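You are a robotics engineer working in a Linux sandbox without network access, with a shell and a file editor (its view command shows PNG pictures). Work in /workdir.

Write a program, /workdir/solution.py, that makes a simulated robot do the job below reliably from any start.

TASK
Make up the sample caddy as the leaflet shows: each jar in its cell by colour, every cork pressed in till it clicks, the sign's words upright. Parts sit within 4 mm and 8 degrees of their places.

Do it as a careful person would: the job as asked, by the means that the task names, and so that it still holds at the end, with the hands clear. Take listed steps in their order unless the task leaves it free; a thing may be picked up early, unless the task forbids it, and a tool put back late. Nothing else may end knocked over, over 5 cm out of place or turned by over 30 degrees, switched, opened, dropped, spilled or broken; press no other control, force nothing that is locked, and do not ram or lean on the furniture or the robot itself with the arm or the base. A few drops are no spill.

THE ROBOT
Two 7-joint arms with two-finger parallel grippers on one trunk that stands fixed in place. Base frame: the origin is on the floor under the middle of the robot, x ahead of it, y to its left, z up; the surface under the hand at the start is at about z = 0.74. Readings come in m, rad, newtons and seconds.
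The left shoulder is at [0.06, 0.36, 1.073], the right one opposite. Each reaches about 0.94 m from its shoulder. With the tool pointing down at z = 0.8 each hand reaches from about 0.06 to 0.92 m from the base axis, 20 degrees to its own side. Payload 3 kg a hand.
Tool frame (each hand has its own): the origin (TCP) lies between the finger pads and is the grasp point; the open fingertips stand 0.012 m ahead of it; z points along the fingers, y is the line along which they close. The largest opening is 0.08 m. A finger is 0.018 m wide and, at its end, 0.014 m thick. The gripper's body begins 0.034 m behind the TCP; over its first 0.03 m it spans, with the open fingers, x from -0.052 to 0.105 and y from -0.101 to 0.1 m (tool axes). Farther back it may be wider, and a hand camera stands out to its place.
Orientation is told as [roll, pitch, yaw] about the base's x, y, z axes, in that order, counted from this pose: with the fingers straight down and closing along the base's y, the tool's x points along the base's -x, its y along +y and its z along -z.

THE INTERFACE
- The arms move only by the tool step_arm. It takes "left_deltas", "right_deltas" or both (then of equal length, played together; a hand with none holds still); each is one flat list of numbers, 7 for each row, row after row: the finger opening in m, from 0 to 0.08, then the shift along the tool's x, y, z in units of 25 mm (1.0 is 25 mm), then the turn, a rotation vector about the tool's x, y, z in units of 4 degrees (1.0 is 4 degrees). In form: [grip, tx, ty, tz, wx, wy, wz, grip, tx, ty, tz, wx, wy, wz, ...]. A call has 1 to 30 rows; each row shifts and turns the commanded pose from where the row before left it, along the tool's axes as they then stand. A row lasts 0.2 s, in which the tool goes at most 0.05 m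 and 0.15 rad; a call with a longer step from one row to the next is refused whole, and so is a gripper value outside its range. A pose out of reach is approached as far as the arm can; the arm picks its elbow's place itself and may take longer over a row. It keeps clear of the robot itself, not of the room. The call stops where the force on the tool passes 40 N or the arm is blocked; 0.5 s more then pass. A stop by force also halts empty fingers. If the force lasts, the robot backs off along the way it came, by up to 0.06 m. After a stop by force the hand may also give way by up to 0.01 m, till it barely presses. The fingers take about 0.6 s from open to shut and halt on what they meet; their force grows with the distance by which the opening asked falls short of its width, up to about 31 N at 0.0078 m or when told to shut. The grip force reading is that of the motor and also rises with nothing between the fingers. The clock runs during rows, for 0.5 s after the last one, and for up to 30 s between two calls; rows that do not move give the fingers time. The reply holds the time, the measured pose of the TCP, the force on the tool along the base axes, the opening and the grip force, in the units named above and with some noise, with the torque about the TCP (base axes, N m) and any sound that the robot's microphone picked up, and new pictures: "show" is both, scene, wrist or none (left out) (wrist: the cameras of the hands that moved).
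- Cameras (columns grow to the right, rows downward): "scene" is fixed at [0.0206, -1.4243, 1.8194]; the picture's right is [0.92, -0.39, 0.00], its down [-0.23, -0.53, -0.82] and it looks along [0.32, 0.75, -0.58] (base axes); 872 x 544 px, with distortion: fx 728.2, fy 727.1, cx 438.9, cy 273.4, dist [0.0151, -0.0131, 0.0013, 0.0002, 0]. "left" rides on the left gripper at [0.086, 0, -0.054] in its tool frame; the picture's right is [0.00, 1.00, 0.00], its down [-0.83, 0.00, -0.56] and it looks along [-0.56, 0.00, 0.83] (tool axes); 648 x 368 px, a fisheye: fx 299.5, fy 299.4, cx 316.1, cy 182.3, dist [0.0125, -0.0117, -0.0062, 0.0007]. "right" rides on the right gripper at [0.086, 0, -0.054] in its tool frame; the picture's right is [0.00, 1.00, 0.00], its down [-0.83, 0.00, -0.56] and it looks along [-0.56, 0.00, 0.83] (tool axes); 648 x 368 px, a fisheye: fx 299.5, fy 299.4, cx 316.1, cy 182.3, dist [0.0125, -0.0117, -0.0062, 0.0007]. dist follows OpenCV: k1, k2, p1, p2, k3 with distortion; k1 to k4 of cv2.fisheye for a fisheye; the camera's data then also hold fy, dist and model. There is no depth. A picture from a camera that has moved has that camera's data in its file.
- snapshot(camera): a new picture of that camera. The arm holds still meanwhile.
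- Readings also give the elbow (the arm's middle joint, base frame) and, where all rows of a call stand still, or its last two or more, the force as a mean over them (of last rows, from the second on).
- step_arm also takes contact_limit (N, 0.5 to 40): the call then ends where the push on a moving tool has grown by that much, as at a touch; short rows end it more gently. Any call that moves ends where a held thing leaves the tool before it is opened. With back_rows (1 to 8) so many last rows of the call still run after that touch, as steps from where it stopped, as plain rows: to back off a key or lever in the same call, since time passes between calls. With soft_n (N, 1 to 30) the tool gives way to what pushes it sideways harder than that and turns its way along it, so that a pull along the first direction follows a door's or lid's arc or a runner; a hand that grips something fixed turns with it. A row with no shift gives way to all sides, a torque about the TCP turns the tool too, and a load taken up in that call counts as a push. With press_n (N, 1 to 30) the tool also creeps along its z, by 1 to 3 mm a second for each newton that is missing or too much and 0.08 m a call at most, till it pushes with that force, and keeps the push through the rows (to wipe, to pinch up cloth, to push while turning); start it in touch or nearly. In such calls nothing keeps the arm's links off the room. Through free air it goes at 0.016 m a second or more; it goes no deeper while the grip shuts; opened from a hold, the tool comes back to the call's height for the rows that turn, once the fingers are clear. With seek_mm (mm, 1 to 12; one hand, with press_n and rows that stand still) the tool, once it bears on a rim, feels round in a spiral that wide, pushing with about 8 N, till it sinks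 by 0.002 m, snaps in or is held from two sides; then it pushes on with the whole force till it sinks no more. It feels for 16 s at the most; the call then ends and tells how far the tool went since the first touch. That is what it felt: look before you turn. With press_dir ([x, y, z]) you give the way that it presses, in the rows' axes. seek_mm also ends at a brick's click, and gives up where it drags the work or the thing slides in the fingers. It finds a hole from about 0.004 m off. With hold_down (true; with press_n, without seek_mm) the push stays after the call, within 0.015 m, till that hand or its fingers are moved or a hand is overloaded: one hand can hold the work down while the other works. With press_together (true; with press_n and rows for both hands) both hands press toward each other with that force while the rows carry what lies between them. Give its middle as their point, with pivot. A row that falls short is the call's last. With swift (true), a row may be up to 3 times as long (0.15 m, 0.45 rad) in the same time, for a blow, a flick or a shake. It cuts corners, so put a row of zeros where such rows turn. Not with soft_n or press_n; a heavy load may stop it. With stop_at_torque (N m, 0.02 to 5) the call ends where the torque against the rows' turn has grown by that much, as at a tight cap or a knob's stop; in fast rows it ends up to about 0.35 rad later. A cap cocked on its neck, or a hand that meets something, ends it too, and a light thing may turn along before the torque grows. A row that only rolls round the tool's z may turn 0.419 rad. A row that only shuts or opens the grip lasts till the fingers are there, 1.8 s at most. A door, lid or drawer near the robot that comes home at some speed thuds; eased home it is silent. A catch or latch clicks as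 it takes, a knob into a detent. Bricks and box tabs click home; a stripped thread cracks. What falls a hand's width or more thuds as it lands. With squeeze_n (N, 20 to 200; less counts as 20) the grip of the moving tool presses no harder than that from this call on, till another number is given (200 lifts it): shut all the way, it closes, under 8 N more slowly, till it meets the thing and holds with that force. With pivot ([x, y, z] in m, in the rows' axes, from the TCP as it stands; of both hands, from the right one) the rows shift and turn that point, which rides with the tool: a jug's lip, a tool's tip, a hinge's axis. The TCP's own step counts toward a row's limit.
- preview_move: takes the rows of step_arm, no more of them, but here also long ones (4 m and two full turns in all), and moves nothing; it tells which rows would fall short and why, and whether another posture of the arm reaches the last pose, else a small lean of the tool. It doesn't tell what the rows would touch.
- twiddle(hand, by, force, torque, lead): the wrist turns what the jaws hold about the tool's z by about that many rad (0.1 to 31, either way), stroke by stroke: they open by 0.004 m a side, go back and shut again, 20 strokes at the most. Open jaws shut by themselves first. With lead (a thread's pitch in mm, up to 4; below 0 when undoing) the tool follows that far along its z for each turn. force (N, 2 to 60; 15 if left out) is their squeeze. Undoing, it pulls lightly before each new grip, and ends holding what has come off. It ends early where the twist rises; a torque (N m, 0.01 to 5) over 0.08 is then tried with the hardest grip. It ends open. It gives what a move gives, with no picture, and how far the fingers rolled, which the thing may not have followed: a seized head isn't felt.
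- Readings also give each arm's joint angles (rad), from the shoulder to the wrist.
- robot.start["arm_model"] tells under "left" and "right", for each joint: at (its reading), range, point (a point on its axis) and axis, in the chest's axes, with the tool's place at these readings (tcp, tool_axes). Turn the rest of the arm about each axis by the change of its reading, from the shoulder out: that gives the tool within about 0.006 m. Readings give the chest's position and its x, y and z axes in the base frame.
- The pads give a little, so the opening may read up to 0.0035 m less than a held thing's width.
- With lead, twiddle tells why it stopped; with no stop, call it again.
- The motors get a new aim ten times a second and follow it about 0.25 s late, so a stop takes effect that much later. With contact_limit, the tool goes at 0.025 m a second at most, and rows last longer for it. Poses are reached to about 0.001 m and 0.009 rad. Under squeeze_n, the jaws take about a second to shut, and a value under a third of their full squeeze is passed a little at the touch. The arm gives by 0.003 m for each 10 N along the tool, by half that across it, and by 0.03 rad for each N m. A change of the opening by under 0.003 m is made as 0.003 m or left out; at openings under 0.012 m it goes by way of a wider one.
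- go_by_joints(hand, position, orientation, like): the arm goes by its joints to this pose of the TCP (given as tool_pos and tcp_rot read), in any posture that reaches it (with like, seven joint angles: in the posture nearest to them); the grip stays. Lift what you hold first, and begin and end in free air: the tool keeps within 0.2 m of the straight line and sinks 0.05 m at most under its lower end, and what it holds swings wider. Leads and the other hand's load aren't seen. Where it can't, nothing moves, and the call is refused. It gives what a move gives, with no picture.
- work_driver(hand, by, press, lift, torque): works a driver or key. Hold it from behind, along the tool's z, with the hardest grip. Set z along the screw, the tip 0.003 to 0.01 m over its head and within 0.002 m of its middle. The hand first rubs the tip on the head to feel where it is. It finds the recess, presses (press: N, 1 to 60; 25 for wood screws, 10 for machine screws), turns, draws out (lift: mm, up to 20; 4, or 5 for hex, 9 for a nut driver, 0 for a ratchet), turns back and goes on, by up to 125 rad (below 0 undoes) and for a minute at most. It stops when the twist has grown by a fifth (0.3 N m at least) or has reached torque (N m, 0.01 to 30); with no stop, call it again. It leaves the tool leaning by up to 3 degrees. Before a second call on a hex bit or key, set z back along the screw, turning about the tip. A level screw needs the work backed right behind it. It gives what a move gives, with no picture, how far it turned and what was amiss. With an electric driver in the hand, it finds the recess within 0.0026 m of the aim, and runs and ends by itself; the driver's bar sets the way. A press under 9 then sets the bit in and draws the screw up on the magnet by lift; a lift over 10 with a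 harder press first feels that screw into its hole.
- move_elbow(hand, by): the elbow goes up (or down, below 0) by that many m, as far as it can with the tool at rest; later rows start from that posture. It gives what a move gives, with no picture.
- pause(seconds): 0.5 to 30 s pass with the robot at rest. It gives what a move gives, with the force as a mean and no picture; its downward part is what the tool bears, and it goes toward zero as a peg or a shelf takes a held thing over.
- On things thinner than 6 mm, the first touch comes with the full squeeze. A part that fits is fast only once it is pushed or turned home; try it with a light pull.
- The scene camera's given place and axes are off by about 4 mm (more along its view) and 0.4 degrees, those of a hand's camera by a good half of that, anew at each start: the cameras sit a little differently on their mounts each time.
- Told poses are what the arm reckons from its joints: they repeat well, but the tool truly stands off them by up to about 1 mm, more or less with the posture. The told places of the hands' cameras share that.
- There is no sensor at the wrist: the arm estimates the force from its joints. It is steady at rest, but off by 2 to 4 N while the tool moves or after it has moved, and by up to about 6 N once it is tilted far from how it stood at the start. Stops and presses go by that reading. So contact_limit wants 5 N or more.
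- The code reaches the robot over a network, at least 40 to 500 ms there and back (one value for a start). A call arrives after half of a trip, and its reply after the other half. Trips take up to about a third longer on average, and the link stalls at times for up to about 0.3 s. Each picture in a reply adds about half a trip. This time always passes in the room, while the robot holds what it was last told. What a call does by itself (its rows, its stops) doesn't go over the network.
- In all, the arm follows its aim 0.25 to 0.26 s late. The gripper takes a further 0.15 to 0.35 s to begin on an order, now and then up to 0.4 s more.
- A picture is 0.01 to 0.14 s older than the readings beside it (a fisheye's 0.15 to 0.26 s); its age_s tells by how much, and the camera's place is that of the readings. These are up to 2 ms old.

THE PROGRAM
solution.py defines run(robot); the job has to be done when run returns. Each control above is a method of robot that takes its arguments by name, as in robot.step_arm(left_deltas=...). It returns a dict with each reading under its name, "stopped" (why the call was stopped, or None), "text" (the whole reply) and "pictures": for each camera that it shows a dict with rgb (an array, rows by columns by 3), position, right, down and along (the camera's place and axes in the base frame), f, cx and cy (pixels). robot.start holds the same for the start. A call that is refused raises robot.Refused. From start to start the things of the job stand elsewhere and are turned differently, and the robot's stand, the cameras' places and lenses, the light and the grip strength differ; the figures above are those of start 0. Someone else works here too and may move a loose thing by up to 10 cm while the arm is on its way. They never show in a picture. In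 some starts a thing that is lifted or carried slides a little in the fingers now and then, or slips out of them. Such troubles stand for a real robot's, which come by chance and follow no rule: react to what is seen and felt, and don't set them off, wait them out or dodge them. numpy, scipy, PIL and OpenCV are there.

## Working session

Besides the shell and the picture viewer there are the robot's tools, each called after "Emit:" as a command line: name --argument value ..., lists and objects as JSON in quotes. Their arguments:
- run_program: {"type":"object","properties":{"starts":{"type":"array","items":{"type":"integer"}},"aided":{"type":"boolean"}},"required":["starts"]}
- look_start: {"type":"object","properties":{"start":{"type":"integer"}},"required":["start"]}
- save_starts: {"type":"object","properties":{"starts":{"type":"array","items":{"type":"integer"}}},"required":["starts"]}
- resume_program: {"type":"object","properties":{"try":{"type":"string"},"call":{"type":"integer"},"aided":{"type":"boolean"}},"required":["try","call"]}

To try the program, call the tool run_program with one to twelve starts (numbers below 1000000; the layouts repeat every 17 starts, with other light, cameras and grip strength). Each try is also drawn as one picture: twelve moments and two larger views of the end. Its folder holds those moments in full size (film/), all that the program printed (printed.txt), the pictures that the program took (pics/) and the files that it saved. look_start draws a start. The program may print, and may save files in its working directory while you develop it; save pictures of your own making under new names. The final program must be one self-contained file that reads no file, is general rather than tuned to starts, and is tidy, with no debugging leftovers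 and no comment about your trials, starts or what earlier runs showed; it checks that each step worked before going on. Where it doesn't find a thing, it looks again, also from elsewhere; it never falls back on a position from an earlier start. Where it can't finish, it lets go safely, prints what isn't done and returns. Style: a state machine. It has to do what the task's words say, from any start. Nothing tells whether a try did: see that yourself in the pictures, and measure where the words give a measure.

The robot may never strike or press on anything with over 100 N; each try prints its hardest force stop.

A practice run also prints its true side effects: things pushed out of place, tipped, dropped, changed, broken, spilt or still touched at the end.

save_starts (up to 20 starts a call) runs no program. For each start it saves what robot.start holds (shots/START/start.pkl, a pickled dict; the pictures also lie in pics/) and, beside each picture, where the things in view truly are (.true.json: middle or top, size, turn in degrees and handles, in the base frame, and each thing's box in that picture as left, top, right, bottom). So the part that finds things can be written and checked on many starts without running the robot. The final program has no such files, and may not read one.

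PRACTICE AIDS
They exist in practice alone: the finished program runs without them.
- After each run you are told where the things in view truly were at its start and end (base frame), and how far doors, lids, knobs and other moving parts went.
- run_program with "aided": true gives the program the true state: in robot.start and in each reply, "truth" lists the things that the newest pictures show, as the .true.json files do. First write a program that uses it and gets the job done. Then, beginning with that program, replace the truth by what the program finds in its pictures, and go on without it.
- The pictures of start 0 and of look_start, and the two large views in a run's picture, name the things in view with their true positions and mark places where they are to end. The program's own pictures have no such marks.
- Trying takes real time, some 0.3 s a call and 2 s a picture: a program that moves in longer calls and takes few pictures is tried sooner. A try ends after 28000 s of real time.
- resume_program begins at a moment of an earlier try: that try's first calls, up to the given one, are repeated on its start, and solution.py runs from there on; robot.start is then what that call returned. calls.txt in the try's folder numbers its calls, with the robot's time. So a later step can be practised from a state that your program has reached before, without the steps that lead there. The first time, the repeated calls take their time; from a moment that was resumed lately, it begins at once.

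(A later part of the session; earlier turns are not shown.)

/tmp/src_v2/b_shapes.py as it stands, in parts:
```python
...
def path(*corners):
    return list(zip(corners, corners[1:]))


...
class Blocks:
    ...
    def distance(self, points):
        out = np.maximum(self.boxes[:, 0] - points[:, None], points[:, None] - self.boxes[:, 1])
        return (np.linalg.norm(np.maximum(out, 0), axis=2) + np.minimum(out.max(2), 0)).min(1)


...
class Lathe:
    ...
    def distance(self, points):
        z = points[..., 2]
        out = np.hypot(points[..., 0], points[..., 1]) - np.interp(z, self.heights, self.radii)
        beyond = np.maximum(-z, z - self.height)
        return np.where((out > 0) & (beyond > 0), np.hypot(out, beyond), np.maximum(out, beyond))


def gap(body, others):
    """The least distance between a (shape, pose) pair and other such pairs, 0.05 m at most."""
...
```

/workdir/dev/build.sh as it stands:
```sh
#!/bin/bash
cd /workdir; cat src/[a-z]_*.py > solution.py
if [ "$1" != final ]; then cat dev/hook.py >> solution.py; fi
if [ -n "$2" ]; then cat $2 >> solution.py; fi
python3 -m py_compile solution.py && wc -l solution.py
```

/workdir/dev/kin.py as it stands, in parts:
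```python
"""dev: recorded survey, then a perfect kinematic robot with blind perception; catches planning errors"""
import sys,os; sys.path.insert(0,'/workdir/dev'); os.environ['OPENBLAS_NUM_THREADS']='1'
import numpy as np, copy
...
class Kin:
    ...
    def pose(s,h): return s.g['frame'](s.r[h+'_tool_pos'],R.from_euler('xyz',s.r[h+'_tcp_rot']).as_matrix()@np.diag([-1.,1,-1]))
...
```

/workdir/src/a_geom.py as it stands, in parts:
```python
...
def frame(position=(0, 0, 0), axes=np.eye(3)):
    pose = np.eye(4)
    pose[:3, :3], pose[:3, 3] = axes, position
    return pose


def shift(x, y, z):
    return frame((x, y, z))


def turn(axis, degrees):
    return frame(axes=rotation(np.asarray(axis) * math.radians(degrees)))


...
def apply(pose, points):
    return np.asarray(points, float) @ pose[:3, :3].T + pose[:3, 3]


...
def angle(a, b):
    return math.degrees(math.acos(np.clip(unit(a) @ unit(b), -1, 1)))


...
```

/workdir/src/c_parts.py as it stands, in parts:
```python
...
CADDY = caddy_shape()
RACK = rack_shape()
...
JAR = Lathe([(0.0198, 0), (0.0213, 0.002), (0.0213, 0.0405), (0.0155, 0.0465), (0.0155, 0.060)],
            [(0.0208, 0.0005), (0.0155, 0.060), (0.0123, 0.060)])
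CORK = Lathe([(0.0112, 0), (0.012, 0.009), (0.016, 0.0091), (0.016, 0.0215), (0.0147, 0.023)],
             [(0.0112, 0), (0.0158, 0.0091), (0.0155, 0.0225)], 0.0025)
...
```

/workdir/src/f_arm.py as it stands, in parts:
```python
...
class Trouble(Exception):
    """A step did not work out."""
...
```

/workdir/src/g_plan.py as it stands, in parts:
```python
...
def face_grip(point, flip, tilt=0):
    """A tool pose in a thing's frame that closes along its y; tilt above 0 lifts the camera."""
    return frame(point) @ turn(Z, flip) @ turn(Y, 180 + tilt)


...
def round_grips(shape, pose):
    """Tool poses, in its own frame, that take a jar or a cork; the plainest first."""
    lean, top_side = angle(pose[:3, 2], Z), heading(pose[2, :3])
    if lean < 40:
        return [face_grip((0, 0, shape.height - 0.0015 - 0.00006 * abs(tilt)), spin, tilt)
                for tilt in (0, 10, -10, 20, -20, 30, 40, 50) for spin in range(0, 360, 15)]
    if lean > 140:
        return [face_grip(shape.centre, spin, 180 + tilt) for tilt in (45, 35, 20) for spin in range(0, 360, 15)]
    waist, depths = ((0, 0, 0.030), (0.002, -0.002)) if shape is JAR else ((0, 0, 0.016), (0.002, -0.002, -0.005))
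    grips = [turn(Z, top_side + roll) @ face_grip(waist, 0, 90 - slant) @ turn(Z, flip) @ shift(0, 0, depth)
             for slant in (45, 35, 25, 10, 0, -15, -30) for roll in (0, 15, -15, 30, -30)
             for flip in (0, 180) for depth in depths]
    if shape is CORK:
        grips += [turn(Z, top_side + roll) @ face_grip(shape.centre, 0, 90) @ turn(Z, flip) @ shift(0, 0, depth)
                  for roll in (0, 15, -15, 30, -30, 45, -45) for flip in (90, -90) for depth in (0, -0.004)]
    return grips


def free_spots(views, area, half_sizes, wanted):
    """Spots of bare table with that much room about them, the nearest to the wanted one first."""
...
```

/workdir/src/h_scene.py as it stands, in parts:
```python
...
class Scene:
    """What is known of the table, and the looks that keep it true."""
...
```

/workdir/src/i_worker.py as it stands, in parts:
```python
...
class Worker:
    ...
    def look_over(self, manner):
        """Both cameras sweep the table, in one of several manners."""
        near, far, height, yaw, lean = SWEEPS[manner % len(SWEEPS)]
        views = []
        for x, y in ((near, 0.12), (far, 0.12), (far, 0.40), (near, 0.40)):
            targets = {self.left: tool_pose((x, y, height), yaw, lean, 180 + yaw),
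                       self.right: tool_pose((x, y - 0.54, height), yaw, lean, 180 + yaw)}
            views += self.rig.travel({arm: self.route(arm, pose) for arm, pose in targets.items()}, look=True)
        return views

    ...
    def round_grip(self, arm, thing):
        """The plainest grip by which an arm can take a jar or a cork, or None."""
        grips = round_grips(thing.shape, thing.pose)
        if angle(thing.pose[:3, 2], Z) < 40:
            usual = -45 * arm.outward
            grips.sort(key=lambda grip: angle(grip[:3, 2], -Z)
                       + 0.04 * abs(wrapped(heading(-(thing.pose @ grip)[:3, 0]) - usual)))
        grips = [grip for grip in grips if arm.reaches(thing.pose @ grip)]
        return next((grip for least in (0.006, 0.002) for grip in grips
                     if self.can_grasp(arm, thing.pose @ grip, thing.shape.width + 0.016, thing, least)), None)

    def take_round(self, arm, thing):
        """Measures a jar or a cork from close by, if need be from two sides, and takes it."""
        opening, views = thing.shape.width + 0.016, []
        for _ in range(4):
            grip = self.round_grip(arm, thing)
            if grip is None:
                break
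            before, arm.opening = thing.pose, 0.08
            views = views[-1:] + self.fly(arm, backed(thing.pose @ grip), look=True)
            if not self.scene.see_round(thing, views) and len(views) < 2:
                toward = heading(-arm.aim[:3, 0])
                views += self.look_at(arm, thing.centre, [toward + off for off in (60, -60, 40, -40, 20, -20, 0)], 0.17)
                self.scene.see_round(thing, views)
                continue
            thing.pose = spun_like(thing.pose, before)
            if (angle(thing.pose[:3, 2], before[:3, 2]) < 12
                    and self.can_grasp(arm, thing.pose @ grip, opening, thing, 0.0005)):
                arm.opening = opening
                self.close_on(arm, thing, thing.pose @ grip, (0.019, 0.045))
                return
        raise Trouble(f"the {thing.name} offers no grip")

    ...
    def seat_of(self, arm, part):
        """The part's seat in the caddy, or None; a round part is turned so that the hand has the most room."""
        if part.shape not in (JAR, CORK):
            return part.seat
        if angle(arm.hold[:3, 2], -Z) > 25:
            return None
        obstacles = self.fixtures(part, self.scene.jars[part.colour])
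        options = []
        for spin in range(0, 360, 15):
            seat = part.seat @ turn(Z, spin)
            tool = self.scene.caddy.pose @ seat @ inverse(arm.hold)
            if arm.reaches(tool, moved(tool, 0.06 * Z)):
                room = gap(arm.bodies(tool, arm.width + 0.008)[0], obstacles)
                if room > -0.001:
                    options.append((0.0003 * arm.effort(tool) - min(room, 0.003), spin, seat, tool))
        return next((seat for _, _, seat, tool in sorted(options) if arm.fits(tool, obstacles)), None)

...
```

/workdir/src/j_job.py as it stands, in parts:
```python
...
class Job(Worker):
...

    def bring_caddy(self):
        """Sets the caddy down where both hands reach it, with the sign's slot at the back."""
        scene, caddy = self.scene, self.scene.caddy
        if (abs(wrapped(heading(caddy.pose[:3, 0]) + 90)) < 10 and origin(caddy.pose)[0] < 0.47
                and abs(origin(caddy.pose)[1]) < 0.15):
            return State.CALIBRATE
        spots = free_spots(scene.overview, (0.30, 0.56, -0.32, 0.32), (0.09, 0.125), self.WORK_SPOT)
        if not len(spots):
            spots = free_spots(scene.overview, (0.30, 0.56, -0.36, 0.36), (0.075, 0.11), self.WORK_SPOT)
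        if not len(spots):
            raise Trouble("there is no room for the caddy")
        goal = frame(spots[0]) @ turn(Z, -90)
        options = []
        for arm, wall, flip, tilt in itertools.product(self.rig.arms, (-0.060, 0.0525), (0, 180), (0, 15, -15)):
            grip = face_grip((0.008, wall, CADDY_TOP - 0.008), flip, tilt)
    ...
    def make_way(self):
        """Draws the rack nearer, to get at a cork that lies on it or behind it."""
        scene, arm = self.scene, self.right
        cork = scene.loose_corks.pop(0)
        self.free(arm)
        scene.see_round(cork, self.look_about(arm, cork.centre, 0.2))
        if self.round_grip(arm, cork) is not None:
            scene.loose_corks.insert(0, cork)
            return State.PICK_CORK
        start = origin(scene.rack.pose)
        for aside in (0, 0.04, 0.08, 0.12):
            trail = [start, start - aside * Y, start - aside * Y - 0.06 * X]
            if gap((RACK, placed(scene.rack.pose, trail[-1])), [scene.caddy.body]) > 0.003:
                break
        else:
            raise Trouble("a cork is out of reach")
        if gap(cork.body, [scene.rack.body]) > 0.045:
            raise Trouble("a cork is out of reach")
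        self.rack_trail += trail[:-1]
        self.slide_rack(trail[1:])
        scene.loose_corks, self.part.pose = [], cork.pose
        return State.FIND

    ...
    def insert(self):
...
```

```bash
cd /workdir; cat > dev/ed.py <<'E'
def sub(f,a,b,n=1):
    f=f if f.startswith('/') else '/workdir/src/'+[x for x in __import__('os').listdir('/workdir/src') if x.startswith(f)][0]
    s=open(f).read(); assert s.count(a)>=1,(f,a); assert n==0 or s.count(a)==1,('many',f,a); open(f,'w').write(s.replace(a,b))
def between(f,a,b,new):
    f='/workdir/src/'+[x for x in __import__('os').listdir('/workdir/src') if x.startswith(f)][0]
    s=open(f).read(); i=s.index(a); k=s.index(b,i+1); open(f,'w').write(s[:i]+new+s[k:])
E
python3 - <<'E'
import sys; sys.path.insert(0,'/workdir/dev')
from ed import *
sub('g_','(45, 35, 25, 10, 0, -15, -30)','(45, 35, 25, 10, 0, -15, -30, -45)')
sub('g_','''    if shape is CORK:
        grips += [turn(Z, top_side + roll) @ face_grip(shape.centre, 0, 90) @ turn(Z, flip) @ shift(0, 0, depth)
                  for roll in (0, 15, -15, 30, -30, 45, -45) for flip in (90, -90) for depth in (0, -0.004)]
    return grips
''','''    return grips + [turn(Z, top_side + roll) @ face_grip(shape.centre, 0, 90) @ turn(Z, flip) @ shift(0, 0, depth)
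                    for roll in (0, 15, -15, 30, -30, 42, -42, 54, -54) for flip in (90, -90) for depth in (0, -0.004)]


def opening_for(shape, grip):
    """How wide the fingers go round a jar or a cork, which they take across or by its ends."""
    return 0.016 + (shape.height if abs(grip[2, 1]) > 0.7 else shape.width)
''')
sub('i_','thing.pose @ grip, thing.shape.width + 0.016, thing, least)','thing.pose @ grip, opening_for(thing.shape, grip), thing, least)')
sub('i_','opening, views = thing.shape.width + 0.016, []','views = []')
sub('i_','before, arm.opening = thing.pose, 0.08','before, opening, arm.opening = thing.pose, opening_for(thing.shape, grip), 0.08')
sub('i_','(0.019, 0.045))','(0.019, opening - 0.012))')
between('j_','        spots = free_spots(scene.overview, (0.30, 0.56, -0.32','        options = []','''        goal = self.work_place()
''')
sub('j_','''    def bring_caddy(self):''','''    def work_place(self):
        """A free place for the caddy, near the middle and well away from jars that lie."""
        scene = self.scene
        for room in ((0.08, 0.125), (0.072, 0.108)):
            spots = free_spots(scene.overview, (0.30, 0.56, -0.36, 0.36), room, self.WORK_SPOT)
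            if len(spots):
                cost = np.linalg.norm(spots[:, :2] - self.WORK_SPOT, axis=1)
                for jar in scene.jars.values():
                    if jar.sure and angle(jar.pose[:3, 2], Z) > 40:
                        cost += 2 * np.maximum(0, 0.14 - CADDY.distance(apply(turn(Z, 90), jar.centre - spots)))
                return frame(spots[cost.argmin()]) @ turn(Z, -90)
        raise Trouble("there is no room for the caddy")

    def bring_caddy(self):''')
between('j_','        for aside in (0, 0.04','            if gap((RACK','''        for nearer, aside in itertools.product((0.06, 0.045, 0.03), (0, 0.04, 0.08, 0.12)):
            trail = [start, start - aside * Y, start - aside * Y - nearer * X]
''')
E
cat > /tmp/var.py <<'E'
_si=Scene.__init__
def _si2(s):
    _si(s); s.parts=[p for p in s.parts if p.shape not in (JAR,CORK)]
Scene.__init__=_si2
E
bash dev/build.sh; (python3 dev/kin.py 011_start0 &  python3 dev/kin.py 011_start16; wait) 2>&1 | cut -c1-250; grep -E "TROUB|stand_up" /tmp/kin_011_start0.txt | uniq -f3 | head -5;  bash dev/build.sh dev /tmp/var.py
```

```text
2003 solution.py
011_start16 [356 735.0 c33] END unreach 0 standups 0 swivels 2 makeway 0 done 17 troubles 0
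Giving up: the cork of the purple jar is not found.
Not done: cork of the purple jar
011_start0 [440 962.3 c37] END unreach 0 standups 1 swivels 6 makeway 0 done 16 troubles 11
[160 340.6 c9] == stand_up orange jar
[298 615.6 c31] TROUBLE the cork of the purple jar is not found
2007 solution.py
```

Emit:
run_program --starts '[3,16,2,1]' --aided true

```text
start 3: the program ran to its end; ended at 321 s after 142 calls; force stops 0; side effects: none; picture: runs/013_start3/film.png
truly, at the start (base frame, m): sample caddy middle [0.746, 0.068, 0.762], turned -90.0 degrees; long divider middle [0.841, -0.172, 0.768], turned -90.0 degrees; short divider middle [0.796, -0.172, 0.768], turned -90.0 degrees; short divider middle [0.751, -0.172, 0.768], turned -90.0 degrees; sample jar middle [0.601, 0.3, 0.778], turned -156.0 degrees; sample jar middle [0.832, 0.408, 0.778], turned -32.0 degrees; sample jar middle [0.606, 0.407, 0.778], turned 59.0 degrees; sample jar middle [0.785, 0.21, 0.778], turned 33.0 degrees; sample jar middle [0.62, 0.225, 0.778], turned -146.0 degrees; sample jar middle [0.826, 0.296, 0.778], turned -149.0 degrees; sample spoon middle [0.836, -0.322, 0.802], turned -90.0 degrees; header sign middle [0.886, -0.172, 0.805], turned -90.0 degrees; cork stopper middle [0.637, 0.077, 0.751], turned 49.0 degrees; cork stopper middle [0.893, -0.395, 0.751], turned 105.0 degrees; cork stopper middle [0.704, -0.348, 0.759], turned -79.0 degrees; cork stopper middle [0.677, -0.074, 0.759], turned -165.0 degrees
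truly, at the end (base frame, m): sample caddy middle [0.411, 0.015, 0.762], turned -90.0 degrees; long divider middle [0.403, 0.031, 0.774], turned -90.0 degrees; short divider middle [0.403, 0.007, 0.774], turned -180.0 degrees; short divider middle [0.403, 0.056, 0.774], turned -180.0 degrees; sample jar middle [0.601, 0.3, 0.778], turned -156.0 degrees; sample jar middle [0.832, 0.408, 0.778], turned -32.0 degrees; sample jar middle [0.606, 0.407, 0.778], turned 59.0 degrees; sample jar middle [0.785, 0.21, 0.778], turned 33.0 degrees; sample jar middle [0.62, 0.225, 0.778], turned -146.0 degrees; sample jar middle [0.826, 0.296, 0.778], turned -149.0 degrees; sample spoon middle [0.403, -0.065, 0.808], turned -90.0 degrees; header sign middle [0.467, 0.032, 0.811], turned -90.0 degrees; cork stopper middle [0.637, 0.077, 0.751], turned 49.0 degrees; cork stopper middle [0.893, -0.395, 0.751], turned 105.0 degrees; cork stopper middle [0.701, -0.35, 0.759], turned -79.0 degrees; cork stopper middle [0.675, -0.076, 0.759], turned -165.0 degrees

start 16: the program ran to its end; ended at 340 s after 152 calls; force stops 0; side effects: none; picture: runs/013_start16/film.png
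truly, at the start (base frame, m): sample caddy middle [0.776, 0.095, 0.762], turned 178.0 degrees; long divider middle [0.891, -0.172, 0.768], turned -90.0 degrees; short divider middle [0.846, -0.172, 0.768], turned -90.0 degrees; short divider middle [0.801, -0.172, 0.768], turned -90.0 degrees; sample jar middle [0.681, 0.358, 0.778], turned -77.0 degrees; sample jar middle [0.851, 0.507, 0.778], turned 47.0 degrees; sample jar middle [0.65, 0.429, 0.778], turned 81.0 degrees; sample jar middle [0.838, 0.235, 0.778], turned -2.0 degrees; sample jar middle [0.675, 0.247, 0.778], turned 9.0 degrees; sample jar middle [0.851, 0.358, 0.778], turned -90.0 degrees; sample spoon middle [0.886, -0.322, 0.802], turned -90.0 degrees; header sign middle [0.936, -0.172, 0.805], turned -90.0 degrees; cork stopper middle [0.648, -0.131, 0.759], turned 127.0 degrees; cork stopper middle [0.782, -0.304, 0.759], turned 72.0 degrees; cork stopper middle [0.544, -0.064, 0.751], turned 105.0 degrees; cork stopper middle [0.665, -0.045, 0.756], turned 179.0 degrees
truly, at the end (base frame, m): sample caddy middle [0.441, 0.022, 0.762], turned -91.0 degrees; long divider middle [0.434, 0.038, 0.774], turned -91.0 degrees; short divider middle [0.434, 0.013, 0.774], turned 179.0 degrees; short divider middle [0.434, 0.062, 0.774], turned 179.0 degrees; sample jar middle [0.681, 0.358, 0.778], turned -77.0 degrees; sample jar middle [0.851, 0.507, 0.778], turned 47.0 degrees; sample jar middle [0.65, 0.429, 0.778], turned 81.0 degrees; sample jar middle [0.838, 0.235, 0.778], turned -2.0 degrees; sample jar middle [0.675, 0.247, 0.778], turned 9.0 degrees; sample jar middle [0.851, 0.358, 0.778], turned -90.0 degrees; sample spoon middle [0.432, -0.059, 0.808], turned -91.0 degrees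; header sign middle [0.496, 0.037, 0.811], turned -91.0 degrees; cork stopper middle [0.645, -0.132, 0.759], turned 127.0 degrees; cork stopper middle [0.779, -0.305, 0.759], turned 72.0 degrees; cork stopper middle [0.542, -0.061, 0.751], turned 101.0 degrees; cork stopper middle [0.665, -0.045, 0.756], turned 179.0 degrees

start 2: the program ran to its end; ended at 282 s after 126 calls; force stops 0; side effects: none; picture: runs/013_start2/film.png
truly, at the start (base frame, m): sample caddy middle [0.662, 0.06, 0.762], turned 152.0 degrees; long divider middle [0.791, -0.172, 0.768], turned -90.0 degrees; short divider middle [0.746, -0.172, 0.768], turned -90.0 degrees; short divider middle [0.701, -0.172, 0.768], turned -90.0 degrees; sample jar middle [0.57, 0.373, 0.778], turned 122.0 degrees; sample jar middle [0.821, 0.401, 0.778], turned 174.0 degrees; sample jar middle [0.641, 0.448, 0.778], turned -90.0 degrees; sample jar middle [0.795, 0.268, 0.778], turned 177.0 degrees; sample jar middle [0.667, 0.215, 0.778], turned 78.0 degrees; sample jar middle [0.748, 0.333, 0.778], turned 79.0 degrees; sample spoon middle [0.786, -0.322, 0.802], turned -90.0 degrees; header sign middle [0.836, -0.172, 0.805], turned -90.0 degrees; cork stopper middle [0.394, -0.05, 0.751], turned 69.0 degrees; cork stopper middle [0.482, -0.058, 0.751], turned 15.0 degrees; cork stopper middle [0.68, -0.368, 0.759], turned 34.0 degrees; cork stopper middle [0.541, -0.302, 0.759], turned 156.0 degrees
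truly, at the end (base frame, m): sample caddy middle [0.411, 0.093, 0.762], turned -90.0 degrees; long divider middle [0.404, 0.109, 0.774], turned -90.0 degrees; short divider middle [0.404, 0.085, 0.774], turned -180.0 degrees; short divider middle [0.404, 0.134, 0.774], turned 180.0 degrees; sample jar middle [0.57, 0.373, 0.778], turned 122.0 degrees; sample jar middle [0.821, 0.401, 0.778], turned 174.0 degrees; sample jar middle [0.641, 0.448, 0.778], turned -90.0 degrees; sample jar middle [0.795, 0.268, 0.778], turned 177.0 degrees; sample jar middle [0.667, 0.215, 0.778], turned 78.0 degrees; sample jar middle [0.748, 0.333, 0.778], turned 79.0 degrees; sample spoon middle [0.403, 0.013, 0.808], turned -90.0 degrees; header sign middle [0.467, 0.11, 0.811], turned -90.0 degrees; cork stopper middle [0.394, -0.05, 0.751], turned 69.0 degrees; cork stopper middle [0.482, -0.058, 0.751], turned 15.0 degrees; cork stopper middle [0.678, -0.368, 0.759], turned 34.0 degrees; cork stopper middle [0.538, -0.303, 0.759], turned 156.0 degrees

start 1: the program ran to its end; ended at 329 s after 134 calls; force stops 0; side effects: none; picture: runs/013_start1/film.png
truly, at the start (base frame, m): sample caddy middle [0.742, 0.167, 0.762], turned -177.0 degrees; long divider middle [0.791, -0.122, 0.768], turned -90.0 degrees; short divider middle [0.746, -0.122, 0.768], turned -90.0 degrees; short divider middle [0.701, -0.122, 0.768], turned -90.0 degrees; sample jar middle [0.642, 0.433, 0.778], turned -96.0 degrees; sample jar middle [0.762, 0.548, 0.778], turned 139.0 degrees; sample jar middle [0.563, 0.452, 0.778], turned 89.0 degrees; sample jar middle [0.787, 0.329, 0.778], turned -117.0 degrees; sample jar middle [0.696, 0.297, 0.778], turned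 158.0 degrees; sample jar middle [0.808, 0.435, 0.778], turned -173.0 degrees; sample spoon middle [0.786, -0.272, 0.802], turned -90.0 degrees; header sign middle [0.836, -0.122, 0.805], turned -90.0 degrees; cork stopper middle [0.525, 0.185, 0.751], turned 129.0 degrees; cork stopper middle [0.795, 0.056, 0.751], turned 59.0 degrees; cork stopper middle [0.656, -0.35, 0.756], turned 171.0 degrees; cork stopper middle [0.654, 0.041, 0.751], turned 127.0 degrees
truly, at the end (base frame, m): sample caddy middle [0.412, 0.017, 0.762], turned -90.0 degrees; long divider middle [0.404, 0.033, 0.774], turned -90.0 degrees; short divider middle [0.404, 0.008, 0.774], turned -180.0 degrees; short divider middle [0.404, 0.057, 0.774], turned -180.0 degrees; sample jar middle [0.642, 0.433, 0.778], turned -96.0 degrees; sample jar middle [0.762, 0.548, 0.778], turned 139.0 degrees; sample jar middle [0.563, 0.452, 0.778], turned 89.0 degrees; sample jar middle [0.787, 0.329, 0.778], turned -117.0 degrees; sample jar middle [0.696, 0.297, 0.778], turned 158.0 degrees; sample jar middle [0.808, 0.435, 0.778], turned -173.0 degrees; sample spoon middle [0.404, -0.064, 0.808], turned -89.0 degrees; header sign middle [0.467, 0.033, 0.811], turned -90.0 degrees; cork stopper middle [0.525, 0.185, 0.751], turned 129.0 degrees; cork stopper middle [0.795, 0.056, 0.751], turned 59.0 degrees; cork stopper middle [0.656, -0.35, 0.756], turned 171.0 degrees; cork stopper middle [0.654, 0.041, 0.751], turned 127.0 degrees
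```

```bash
cd /workdir && ls && wc -l src/* && cat dev/build.sh
```

```text
__pycache__
dev
mont.py
pics
runs
shots
solution.py
src
start0
v
  109 src/a_geom.py
  146 src/b_shapes.py
   91 src/c_parts.py
  221 src/d_vision.py
  162 src/e_find.py
  304 src/f_arm.py
   83 src/g_plan.py
  132 src/h_scene.py
  321 src/i_worker.py
  375 src/j_job.py
 1944 total
#!/bin/bash
cd /workdir; cat src/[a-z]_*.py > solution.py
if [ "$1" != final ]; then cat dev/hook.py >> solution.py; fi
if [ -n "$2" ]; then cat $2 >> solution.py; fi
python3 -m py_compile solution.py && wc -l solution.py
```

```bash
cd /workdir && cat src/a_geom.py src/b_shapes.py src/c_parts.py
```

```text
"""Makes up the sample caddy as the leaflet shows it.

The job is a state machine (class Job): survey the table, bring the caddy within reach
of both arms, then put in the dividers, the jars, the corks, the spoon and the sign.
Things are found by laying their known edges over the pictures of the hand cameras.
Poses are 4 x 4 matrices in the base frame; lengths are in m, angles in degrees unless
they belong to a rotation vector or a joint.
"""
import collections
import contextlib
import copy
import enum
import functools
import itertools
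import math

import cv2
import numpy as np
from scipy.spatial.transform import Rotation

cv2.setNumThreads(1)


# ------------------------------------------------------------------ poses

X, Y, Z = np.eye(3)


def unit(vectors):
    vectors = np.asarray(vectors, float)
    return vectors / (np.linalg.norm(vectors, axis=-1, keepdims=True) + 1e-12)


def rotation(vector):
    return cv2.Rodrigues(np.asarray(vector, float))[0]


def rotation_vector(matrix):
    return Rotation.from_matrix(matrix).as_rotvec()


def frame(position=(0, 0, 0), axes=np.eye(3)):
    pose = np.eye(4)
    pose[:3, :3], pose[:3, 3] = axes, position
    return pose


def shift(x, y, z):
    return frame((x, y, z))


def turn(axis, degrees):
    return frame(axes=rotation(np.asarray(axis) * math.radians(degrees)))


def inverse(pose):
    return frame(-pose[:3, :3].T @ pose[:3, 3], pose[:3, :3].T)


def apply(pose, points):
    return np.asarray(points, float) @ pose[:3, :3].T + pose[:3, 3]


def origin(pose):
    return pose[:3, 3]


def moved(pose, offset):
    return frame(origin(pose) + offset, pose[:3, :3])


def placed(pose, position):
    return frame(position, pose[:3, :3])


def levelled(pose, height):
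    """The pose set flat at a height."""
    return shift(*origin(pose)[:2], height) @ turn(Z, heading(pose[:3, 0]))


def swing_between(a, b):
    """The least turn that takes one direction to another."""
    return turn(unit(np.cross(a, b)), angle(a, b))


def heading(vector):
    return math.degrees(math.atan2(vector[1], vector[0]))


def angle(a, b):
    return math.degrees(math.acos(np.clip(unit(a) @ unit(b), -1, 1)))


def wrapped(degrees):
    return (degrees + 180) % 360 - 180


def grid(reach, step):
    """Offsets that fill a box of the given half sizes."""
    lines = [np.arange(-round(r / step), round(r / step) + 1) * step for r in reach]
    return np.stack(np.meshgrid(*lines, indexing="ij"), -1).reshape(-1, 3)


def tool_pose(position, yaw=0.0, lean=0.0, toward=0.0):
    """The fingers point down, turned by yaw, their tips then swung toward a heading."""
    swing = turn(Z, toward) @ turn(Y, -lean) @ turn(Z, -toward)
    return placed(swing @ turn(Z, yaw) @ turn(Y, 180), position)


# ------------------------------------------------------------------ shapes

def box(xs, ys, zs):
    return np.array([sorted(xs), sorted(ys), sorted(zs)], float).T


def path(*corners):
    return list(zip(corners, corners[1:]))


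def rectangle(xs, ys, z):
    (x0, x1), (y0, y1) = xs, ys
    return path((x0, y0, z), (x1, y0, z), (x1, y1, z), (x0, y1, z), (x0, y0, z))


def box_edges(solid):
    """The top rim and the upright edges of a box that stands on something."""
    xs, ys, (bottom, top) = solid.T
    return rectangle(xs, ys, top) + [((x, y, bottom), (x, y, top)) for x in xs for y in ys]


def circle(x, y, z, radius):
    return path(*[(x + radius * math.cos(a), y + radius * math.sin(a), z)
                  for a in np.linspace(0, 2 * math.pi, 17)])


def along_lines(lines, step):
    """Points spread over straight lines, and the direction of the line at each."""
    points, directions = [np.zeros((0, 3))], [np.zeros((0, 3))]
    for start, end in np.array(lines, float).reshape(-1, 2, 3):
        count = max(1, round(np.linalg.norm(end - start) / step))
        points.append(start + np.outer(np.arange(1, count + 1) / (count + 1), end - start))
        directions.append(np.tile(unit(end - start), (count, 1)))
    return np.vstack(points), np.vstack(directions)


class Blocks:
    """A shape made of boxes, with the straight edges that show in a picture."""

    def __init__(self, boxes, lines=(), step=0.005):
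        self.boxes = np.array(boxes)
        self.points, self.directions = along_lines(lines, step)
        low, high = self.boxes[:, 0].min(0), self.boxes[:, 1].max(0)
        self.centre, self.radius = (low + high) / 2, np.linalg.norm(high - low) / 2

    def skin(self):
        wires = sum((box_edges(b) + rectangle(*b.T[:2], b[0, 2]) for b in self.boxes), [])
        return np.vstack([along_lines(wires, 0.012)[0], [start for start, _ in wires]])

    def outline(self, eye):
        shown = ~self.hides(self.points, eye, -0.0002)
        return self.points[shown], self.directions[shown]

    def hides(self, points, eye, margin):
        rays = (eye - points)[:, None] + 1e-12
        low = (self.boxes[:, 0] - margin - points[:, None]) / rays
        high = (self.boxes[:, 1] + margin - points[:, None]) / rays
        enter, leave = np.minimum(low, high).max(2), np.maximum(low, high).min(2)
        return ((enter < leave) & (leave > 0) & (leave < 1)).any(1)

    def distance(self, points):
        out = np.maximum(self.boxes[:, 0] - points[:, None], points[:, None] - self.boxes[:, 1])
        return (np.linalg.norm(np.maximum(out, 0), axis=2) + np.minimum(out.max(2), 0)).min(1)


class Plate(Blocks):
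    """A thin plate that stands on its long edge, along x; it shows its rim, or edge-on both faces."""

    def __init__(self, length, height):
        self.length, self.height = length, height
        super().__init__([box((-length / 2, length / 2), (-0.0015, 0.0015), (0, height))])
        self.centre = np.array([0, 0, height / 2])
        rim = path(*[(x * length / 2, 0, z * height)
                     for x, z in ((-1, 0), (1, 0), (1, 1), (-1, 1), (-1, 0))])
        self.points, self.directions = along_lines(rim, 0.003)
        self.normals = np.cross(Y, self.directions)
        self.corners = Blocks(self.boxes, [(np.add(corner, 0.001 * Y), np.add(corner, -0.001 * Y))
                                           for corner, _ in rim], 0.0002)

    def outline(self, eye):
        side = 0.0015 * Y * np.sign(eye[1])
        facing = ((eye - self.points) * self.normals).sum(1, keepdims=True) > 0
        points = self.points + np.where(facing, -side, side)
        if abs(eye[1]) > 0.01:
            return points, self.directions
        facing = facing[:, 0]
        corners, across = self.corners.outline(eye)
        return (np.vstack([self.points[facing] + 0.0015 * Y, self.points[facing] - 0.0015 * Y, corners]),
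                np.vstack([self.directions[facing]] * 2 + [across]))


class Lathe:
    """A round shape about z, given by its profile and the rings (radius, height) that show."""

    def __init__(self, profile, rings, step=0.003):
        self.radii, self.heights = np.array(profile, float).T
        self.height, self.width = self.heights[-1], 2 * self.radii.max()
        self.centre = np.array([0, 0, self.height / 2])
        self.radius = math.hypot(self.height, self.width) / 2
        flank, slope = along_lines(path(*[(r, 0, z) for r, z in profile]), step)
        steep = slope[:, 2] > 0.6
        self.flank, self.slope = flank[steep], slope[steep]
        spots = np.array([(r, z, a) for r, z in rings
                          for a in np.arange(0, 2 * math.pi - 1e-6, 2 * math.pi / round(5 * r / step))])
        r, z, a = spots.T
        self.points = np.c_[r * np.cos(a), r * np.sin(a), z]
        self.directions = np.c_[-np.sin(a), np.cos(a), 0 * a]
        self.skin = np.array([start for r, z in profile for start, _ in circle(0, 0, z, r)])

    def outline(self, eye):
        (r, _, z), (dr, _, dz) = self.flank.T, self.slope.T
        cosine = (r + dr / dz * (eye[2] - z)) / (math.hypot(eye[0], eye[1]) + 1e-9)
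        r, z, dr, dz, cosine = (np.tile(v[abs(cosine) < 0.9], 2) for v in (r, z, dr, dz, cosine))
        a = math.atan2(eye[1], eye[0]) + np.arccos(cosine) * np.repeat([1, -1], len(r) // 2)
        points = np.vstack([self.points, np.c_[r * np.cos(a), r * np.sin(a), z]])
        directions = np.vstack([self.directions, np.c_[dr * np.cos(a), dr * np.sin(a), dz]])
        shown = ~self.hides(points, eye, -0.0003)
        return points[shown], directions[shown]

    def hides(self, points, eye, margin):
        rays = unit(eye - points)
        nearest = ((self.centre - points) * rays).sum(1, keepdims=True)
        steps = np.maximum(nearest - self.radius, 0) + self.radius * np.linspace(0.04, 2, 20)
        probes = points[:, None] + steps[..., None] * rays[:, None]
        return (self.distance(probes) < margin).any(1)

    def distance(self, points):
        z = points[..., 2]
        out = np.hypot(points[..., 0], points[..., 1]) - np.interp(z, self.heights, self.radii)
        beyond = np.maximum(-z, z - self.height)
        return np.where((out > 0) & (beyond > 0), np.hypot(out, beyond), np.maximum(out, beyond))


def gap(body, others):
    """The least distance between a (shape, pose) pair and other such pairs, 0.05 m at most."""
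    shape, pose = body
    least = 0.05
    for other, other_pose in others:
        relative = inverse(pose) @ other_pose
        if shape.distance(apply(relative, other.centre)[None])[0] < other.radius + least:
            least = min(least, shape.distance(apply(relative, other.skin)).min(),
                        other.distance(apply(inverse(relative), shape.skin)).min())
    return least


# ------------------------------------------------------------------ the things of the job

TABLE = 0.740
BOARD = 0.748

# The caddy's frame lies on the table under its middle: x toward the spoon, y toward the sign.
CADDY_FLOOR, CADDY_TOP = 0.014, 0.044
CAVITY_X, CAVITY_Y = (-0.088, 0.056), (-0.055, 0.040)
CAVITY_MIDDLE = (-0.016, -0.0075)
CELL_PITCH = 0.049
SLOT_MIDDLE = (-0.016, 0.056)
SPOON_HOLE = (0.080, -0.0075)

# The leaflet's view from above: (column from the spoon's end, row from the sign's side).
CELLS = {"red": (0, 0), "yellow": (1, 0), "green": (2, 0),
         "blue": (0, 1), "orange": (1, 1), "purple": (2, 1)}

# Middle and half width of the hue in degrees, then the ranges of saturation and value.
COLOURS = {
    "red": (1, 12, (0.50, 1), (0.12, 1)),
    "orange": (23, 8, (0.68, 1), (0.25, 1)),
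    "yellow": (49, 10, (0.62, 1), (0.20, 1)),
    "green": (118, 22, (0.39, 1), (0.10, 1)),
    "blue": (222, 18, (0.35, 1), (0.12, 1)),
    "purple": (277, 28, (0.22, 1), (0.10, 1)),
    "tan": (34, 12, (0.20, 0.66), (0.25, 1)),
    "wood": (29, 14, (0.28, 0.8), (0.10, 1)),
    "table": (135, 55, (0.10, 0.45), (0.08, 1)),
    "white": (0, 180, (0, 0.2), (0.3, 1)),
    "dark": (0, 180, (0, 0.35), (0, 0.22)),
}


def caddy_shape():
    xs, ys, up = (-0.098, 0.098), (-0.065, 0.065), (0, CADDY_TOP)
    walls = [box(xs, ys, (0, CADDY_FLOOR))]
    walls += [box(xs, pair, up) for pair in zip(ys, CAVITY_Y)]
    walls += [box(pair, ys, up) for pair in zip(xs, CAVITY_X)]
    (x, y), half = SLOT_MIDDLE, np.array([-1, 1])
    lines = rectangle(xs, ys, CADDY_TOP) + rectangle(CAVITY_X, CAVITY_Y, CADDY_TOP)
    lines += rectangle(x + 0.0655 * half, y + 0.0019 * half, CADDY_TOP)
    lines += rectangle(CAVITY_X, CAVITY_Y, CADDY_FLOOR) + circle(*SPOON_HOLE, CADDY_TOP, 0.0055)
    return Blocks(walls, lines)


def rack_shape():
    """The rack's frame lies on its board under the sign, with the axes of the plates."""
    rails = [box((-0.083, 0.083), (y - 0.009, y + 0.009), (0, height))
             for y, height in ((0, 0.025), (-0.045, 0.012), (-0.09, 0.012), (-0.135, 0.012))]
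    solids = rails + [box((0.133, 0.167), (-0.067, -0.033), (0, 0.025))]
    board = box((-0.10, 0.20), (-0.30, 0.02), (TABLE - BOARD, 0))
    return Blocks(solids + [board], sum(map(box_edges, solids + [board]), []), 0.008)


@functools.lru_cache(maxsize=None)
def hand_shape(opening_mm):
    """The fingers, the gripper's body, its camera and the wrist, in the tool frame."""
    solids = [box((-0.034, 0.034), (-0.103, 0.103), (-0.11, -0.034)),
              box((0.034, 0.105), (-0.02, 0.02), (-0.08, -0.036)),
              box((-0.052, 0.052), (-0.052, 0.052), (-0.26, -0.055))]
    for side in (-1, 1):
        for across, zs in (((0, 0.0145), (-0.007, 0.012)), ((0.004, 0.023), (-0.014, -0.003)),
                           ((0.010, 0.036), (-0.034, -0.011))):
            solids.append(box((-0.009, 0.009), side * (np.add(across, opening_mm / 2000)), zs))
    return Blocks(solids)


CADDY = caddy_shape()
RACK = rack_shape()
JAR_BOARD = Blocks([RACK.boxes[-1]], box_edges(RACK.boxes[-1]), 0.008)
LONG_DIVIDER = Plate(0.151, 0.040)
SHORT_DIVIDER = Plate(0.102, 0.040)
SIGN = Plate(0.130, 0.115)
JAR = Lathe([(0.0198, 0), (0.0213, 0.002), (0.0213, 0.0405), (0.0155, 0.0465), (0.0155, 0.060)],
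            [(0.0208, 0.0005), (0.0155, 0.060), (0.0123, 0.060)])
CORK = Lathe([(0.0112, 0), (0.012, 0.009), (0.016, 0.0091), (0.016, 0.0215), (0.0147, 0.023)],
             [(0.0112, 0), (0.0158, 0.0091), (0.0155, 0.0225)], 0.0025)
SPOON = Lathe([(0.002, 0), (0.005, 0.004), (0.005, 0.075), (0.012, 0.085), (0.012, 0.099), (0.003, 0.109)],
              [(0.003, 0.001)])
ON_JAR = shift(0, 0, 0.051)
FINGERTIPS = 0.012
PLATE_WIDTHS = (0.001, 0.005)

# The leans from upright at which round things come to rest.
TILTS = {JAR: (0, 20, 90), CORK: (0, 20, 62, 92, 180)}

# How near to its seat the hand takes a part at most, and how near shows that the part has gone in.
DEPTHS = {LONG_DIVIDER: (0.0, 0.004), SHORT_DIVIDER: (0.016, 0.019), JAR: (-0.001, 0.012),
          CORK: (0.0, 0.0055), SPOON: (-0.012, 0.018), SIGN: (-0.012, 0.018)}
```

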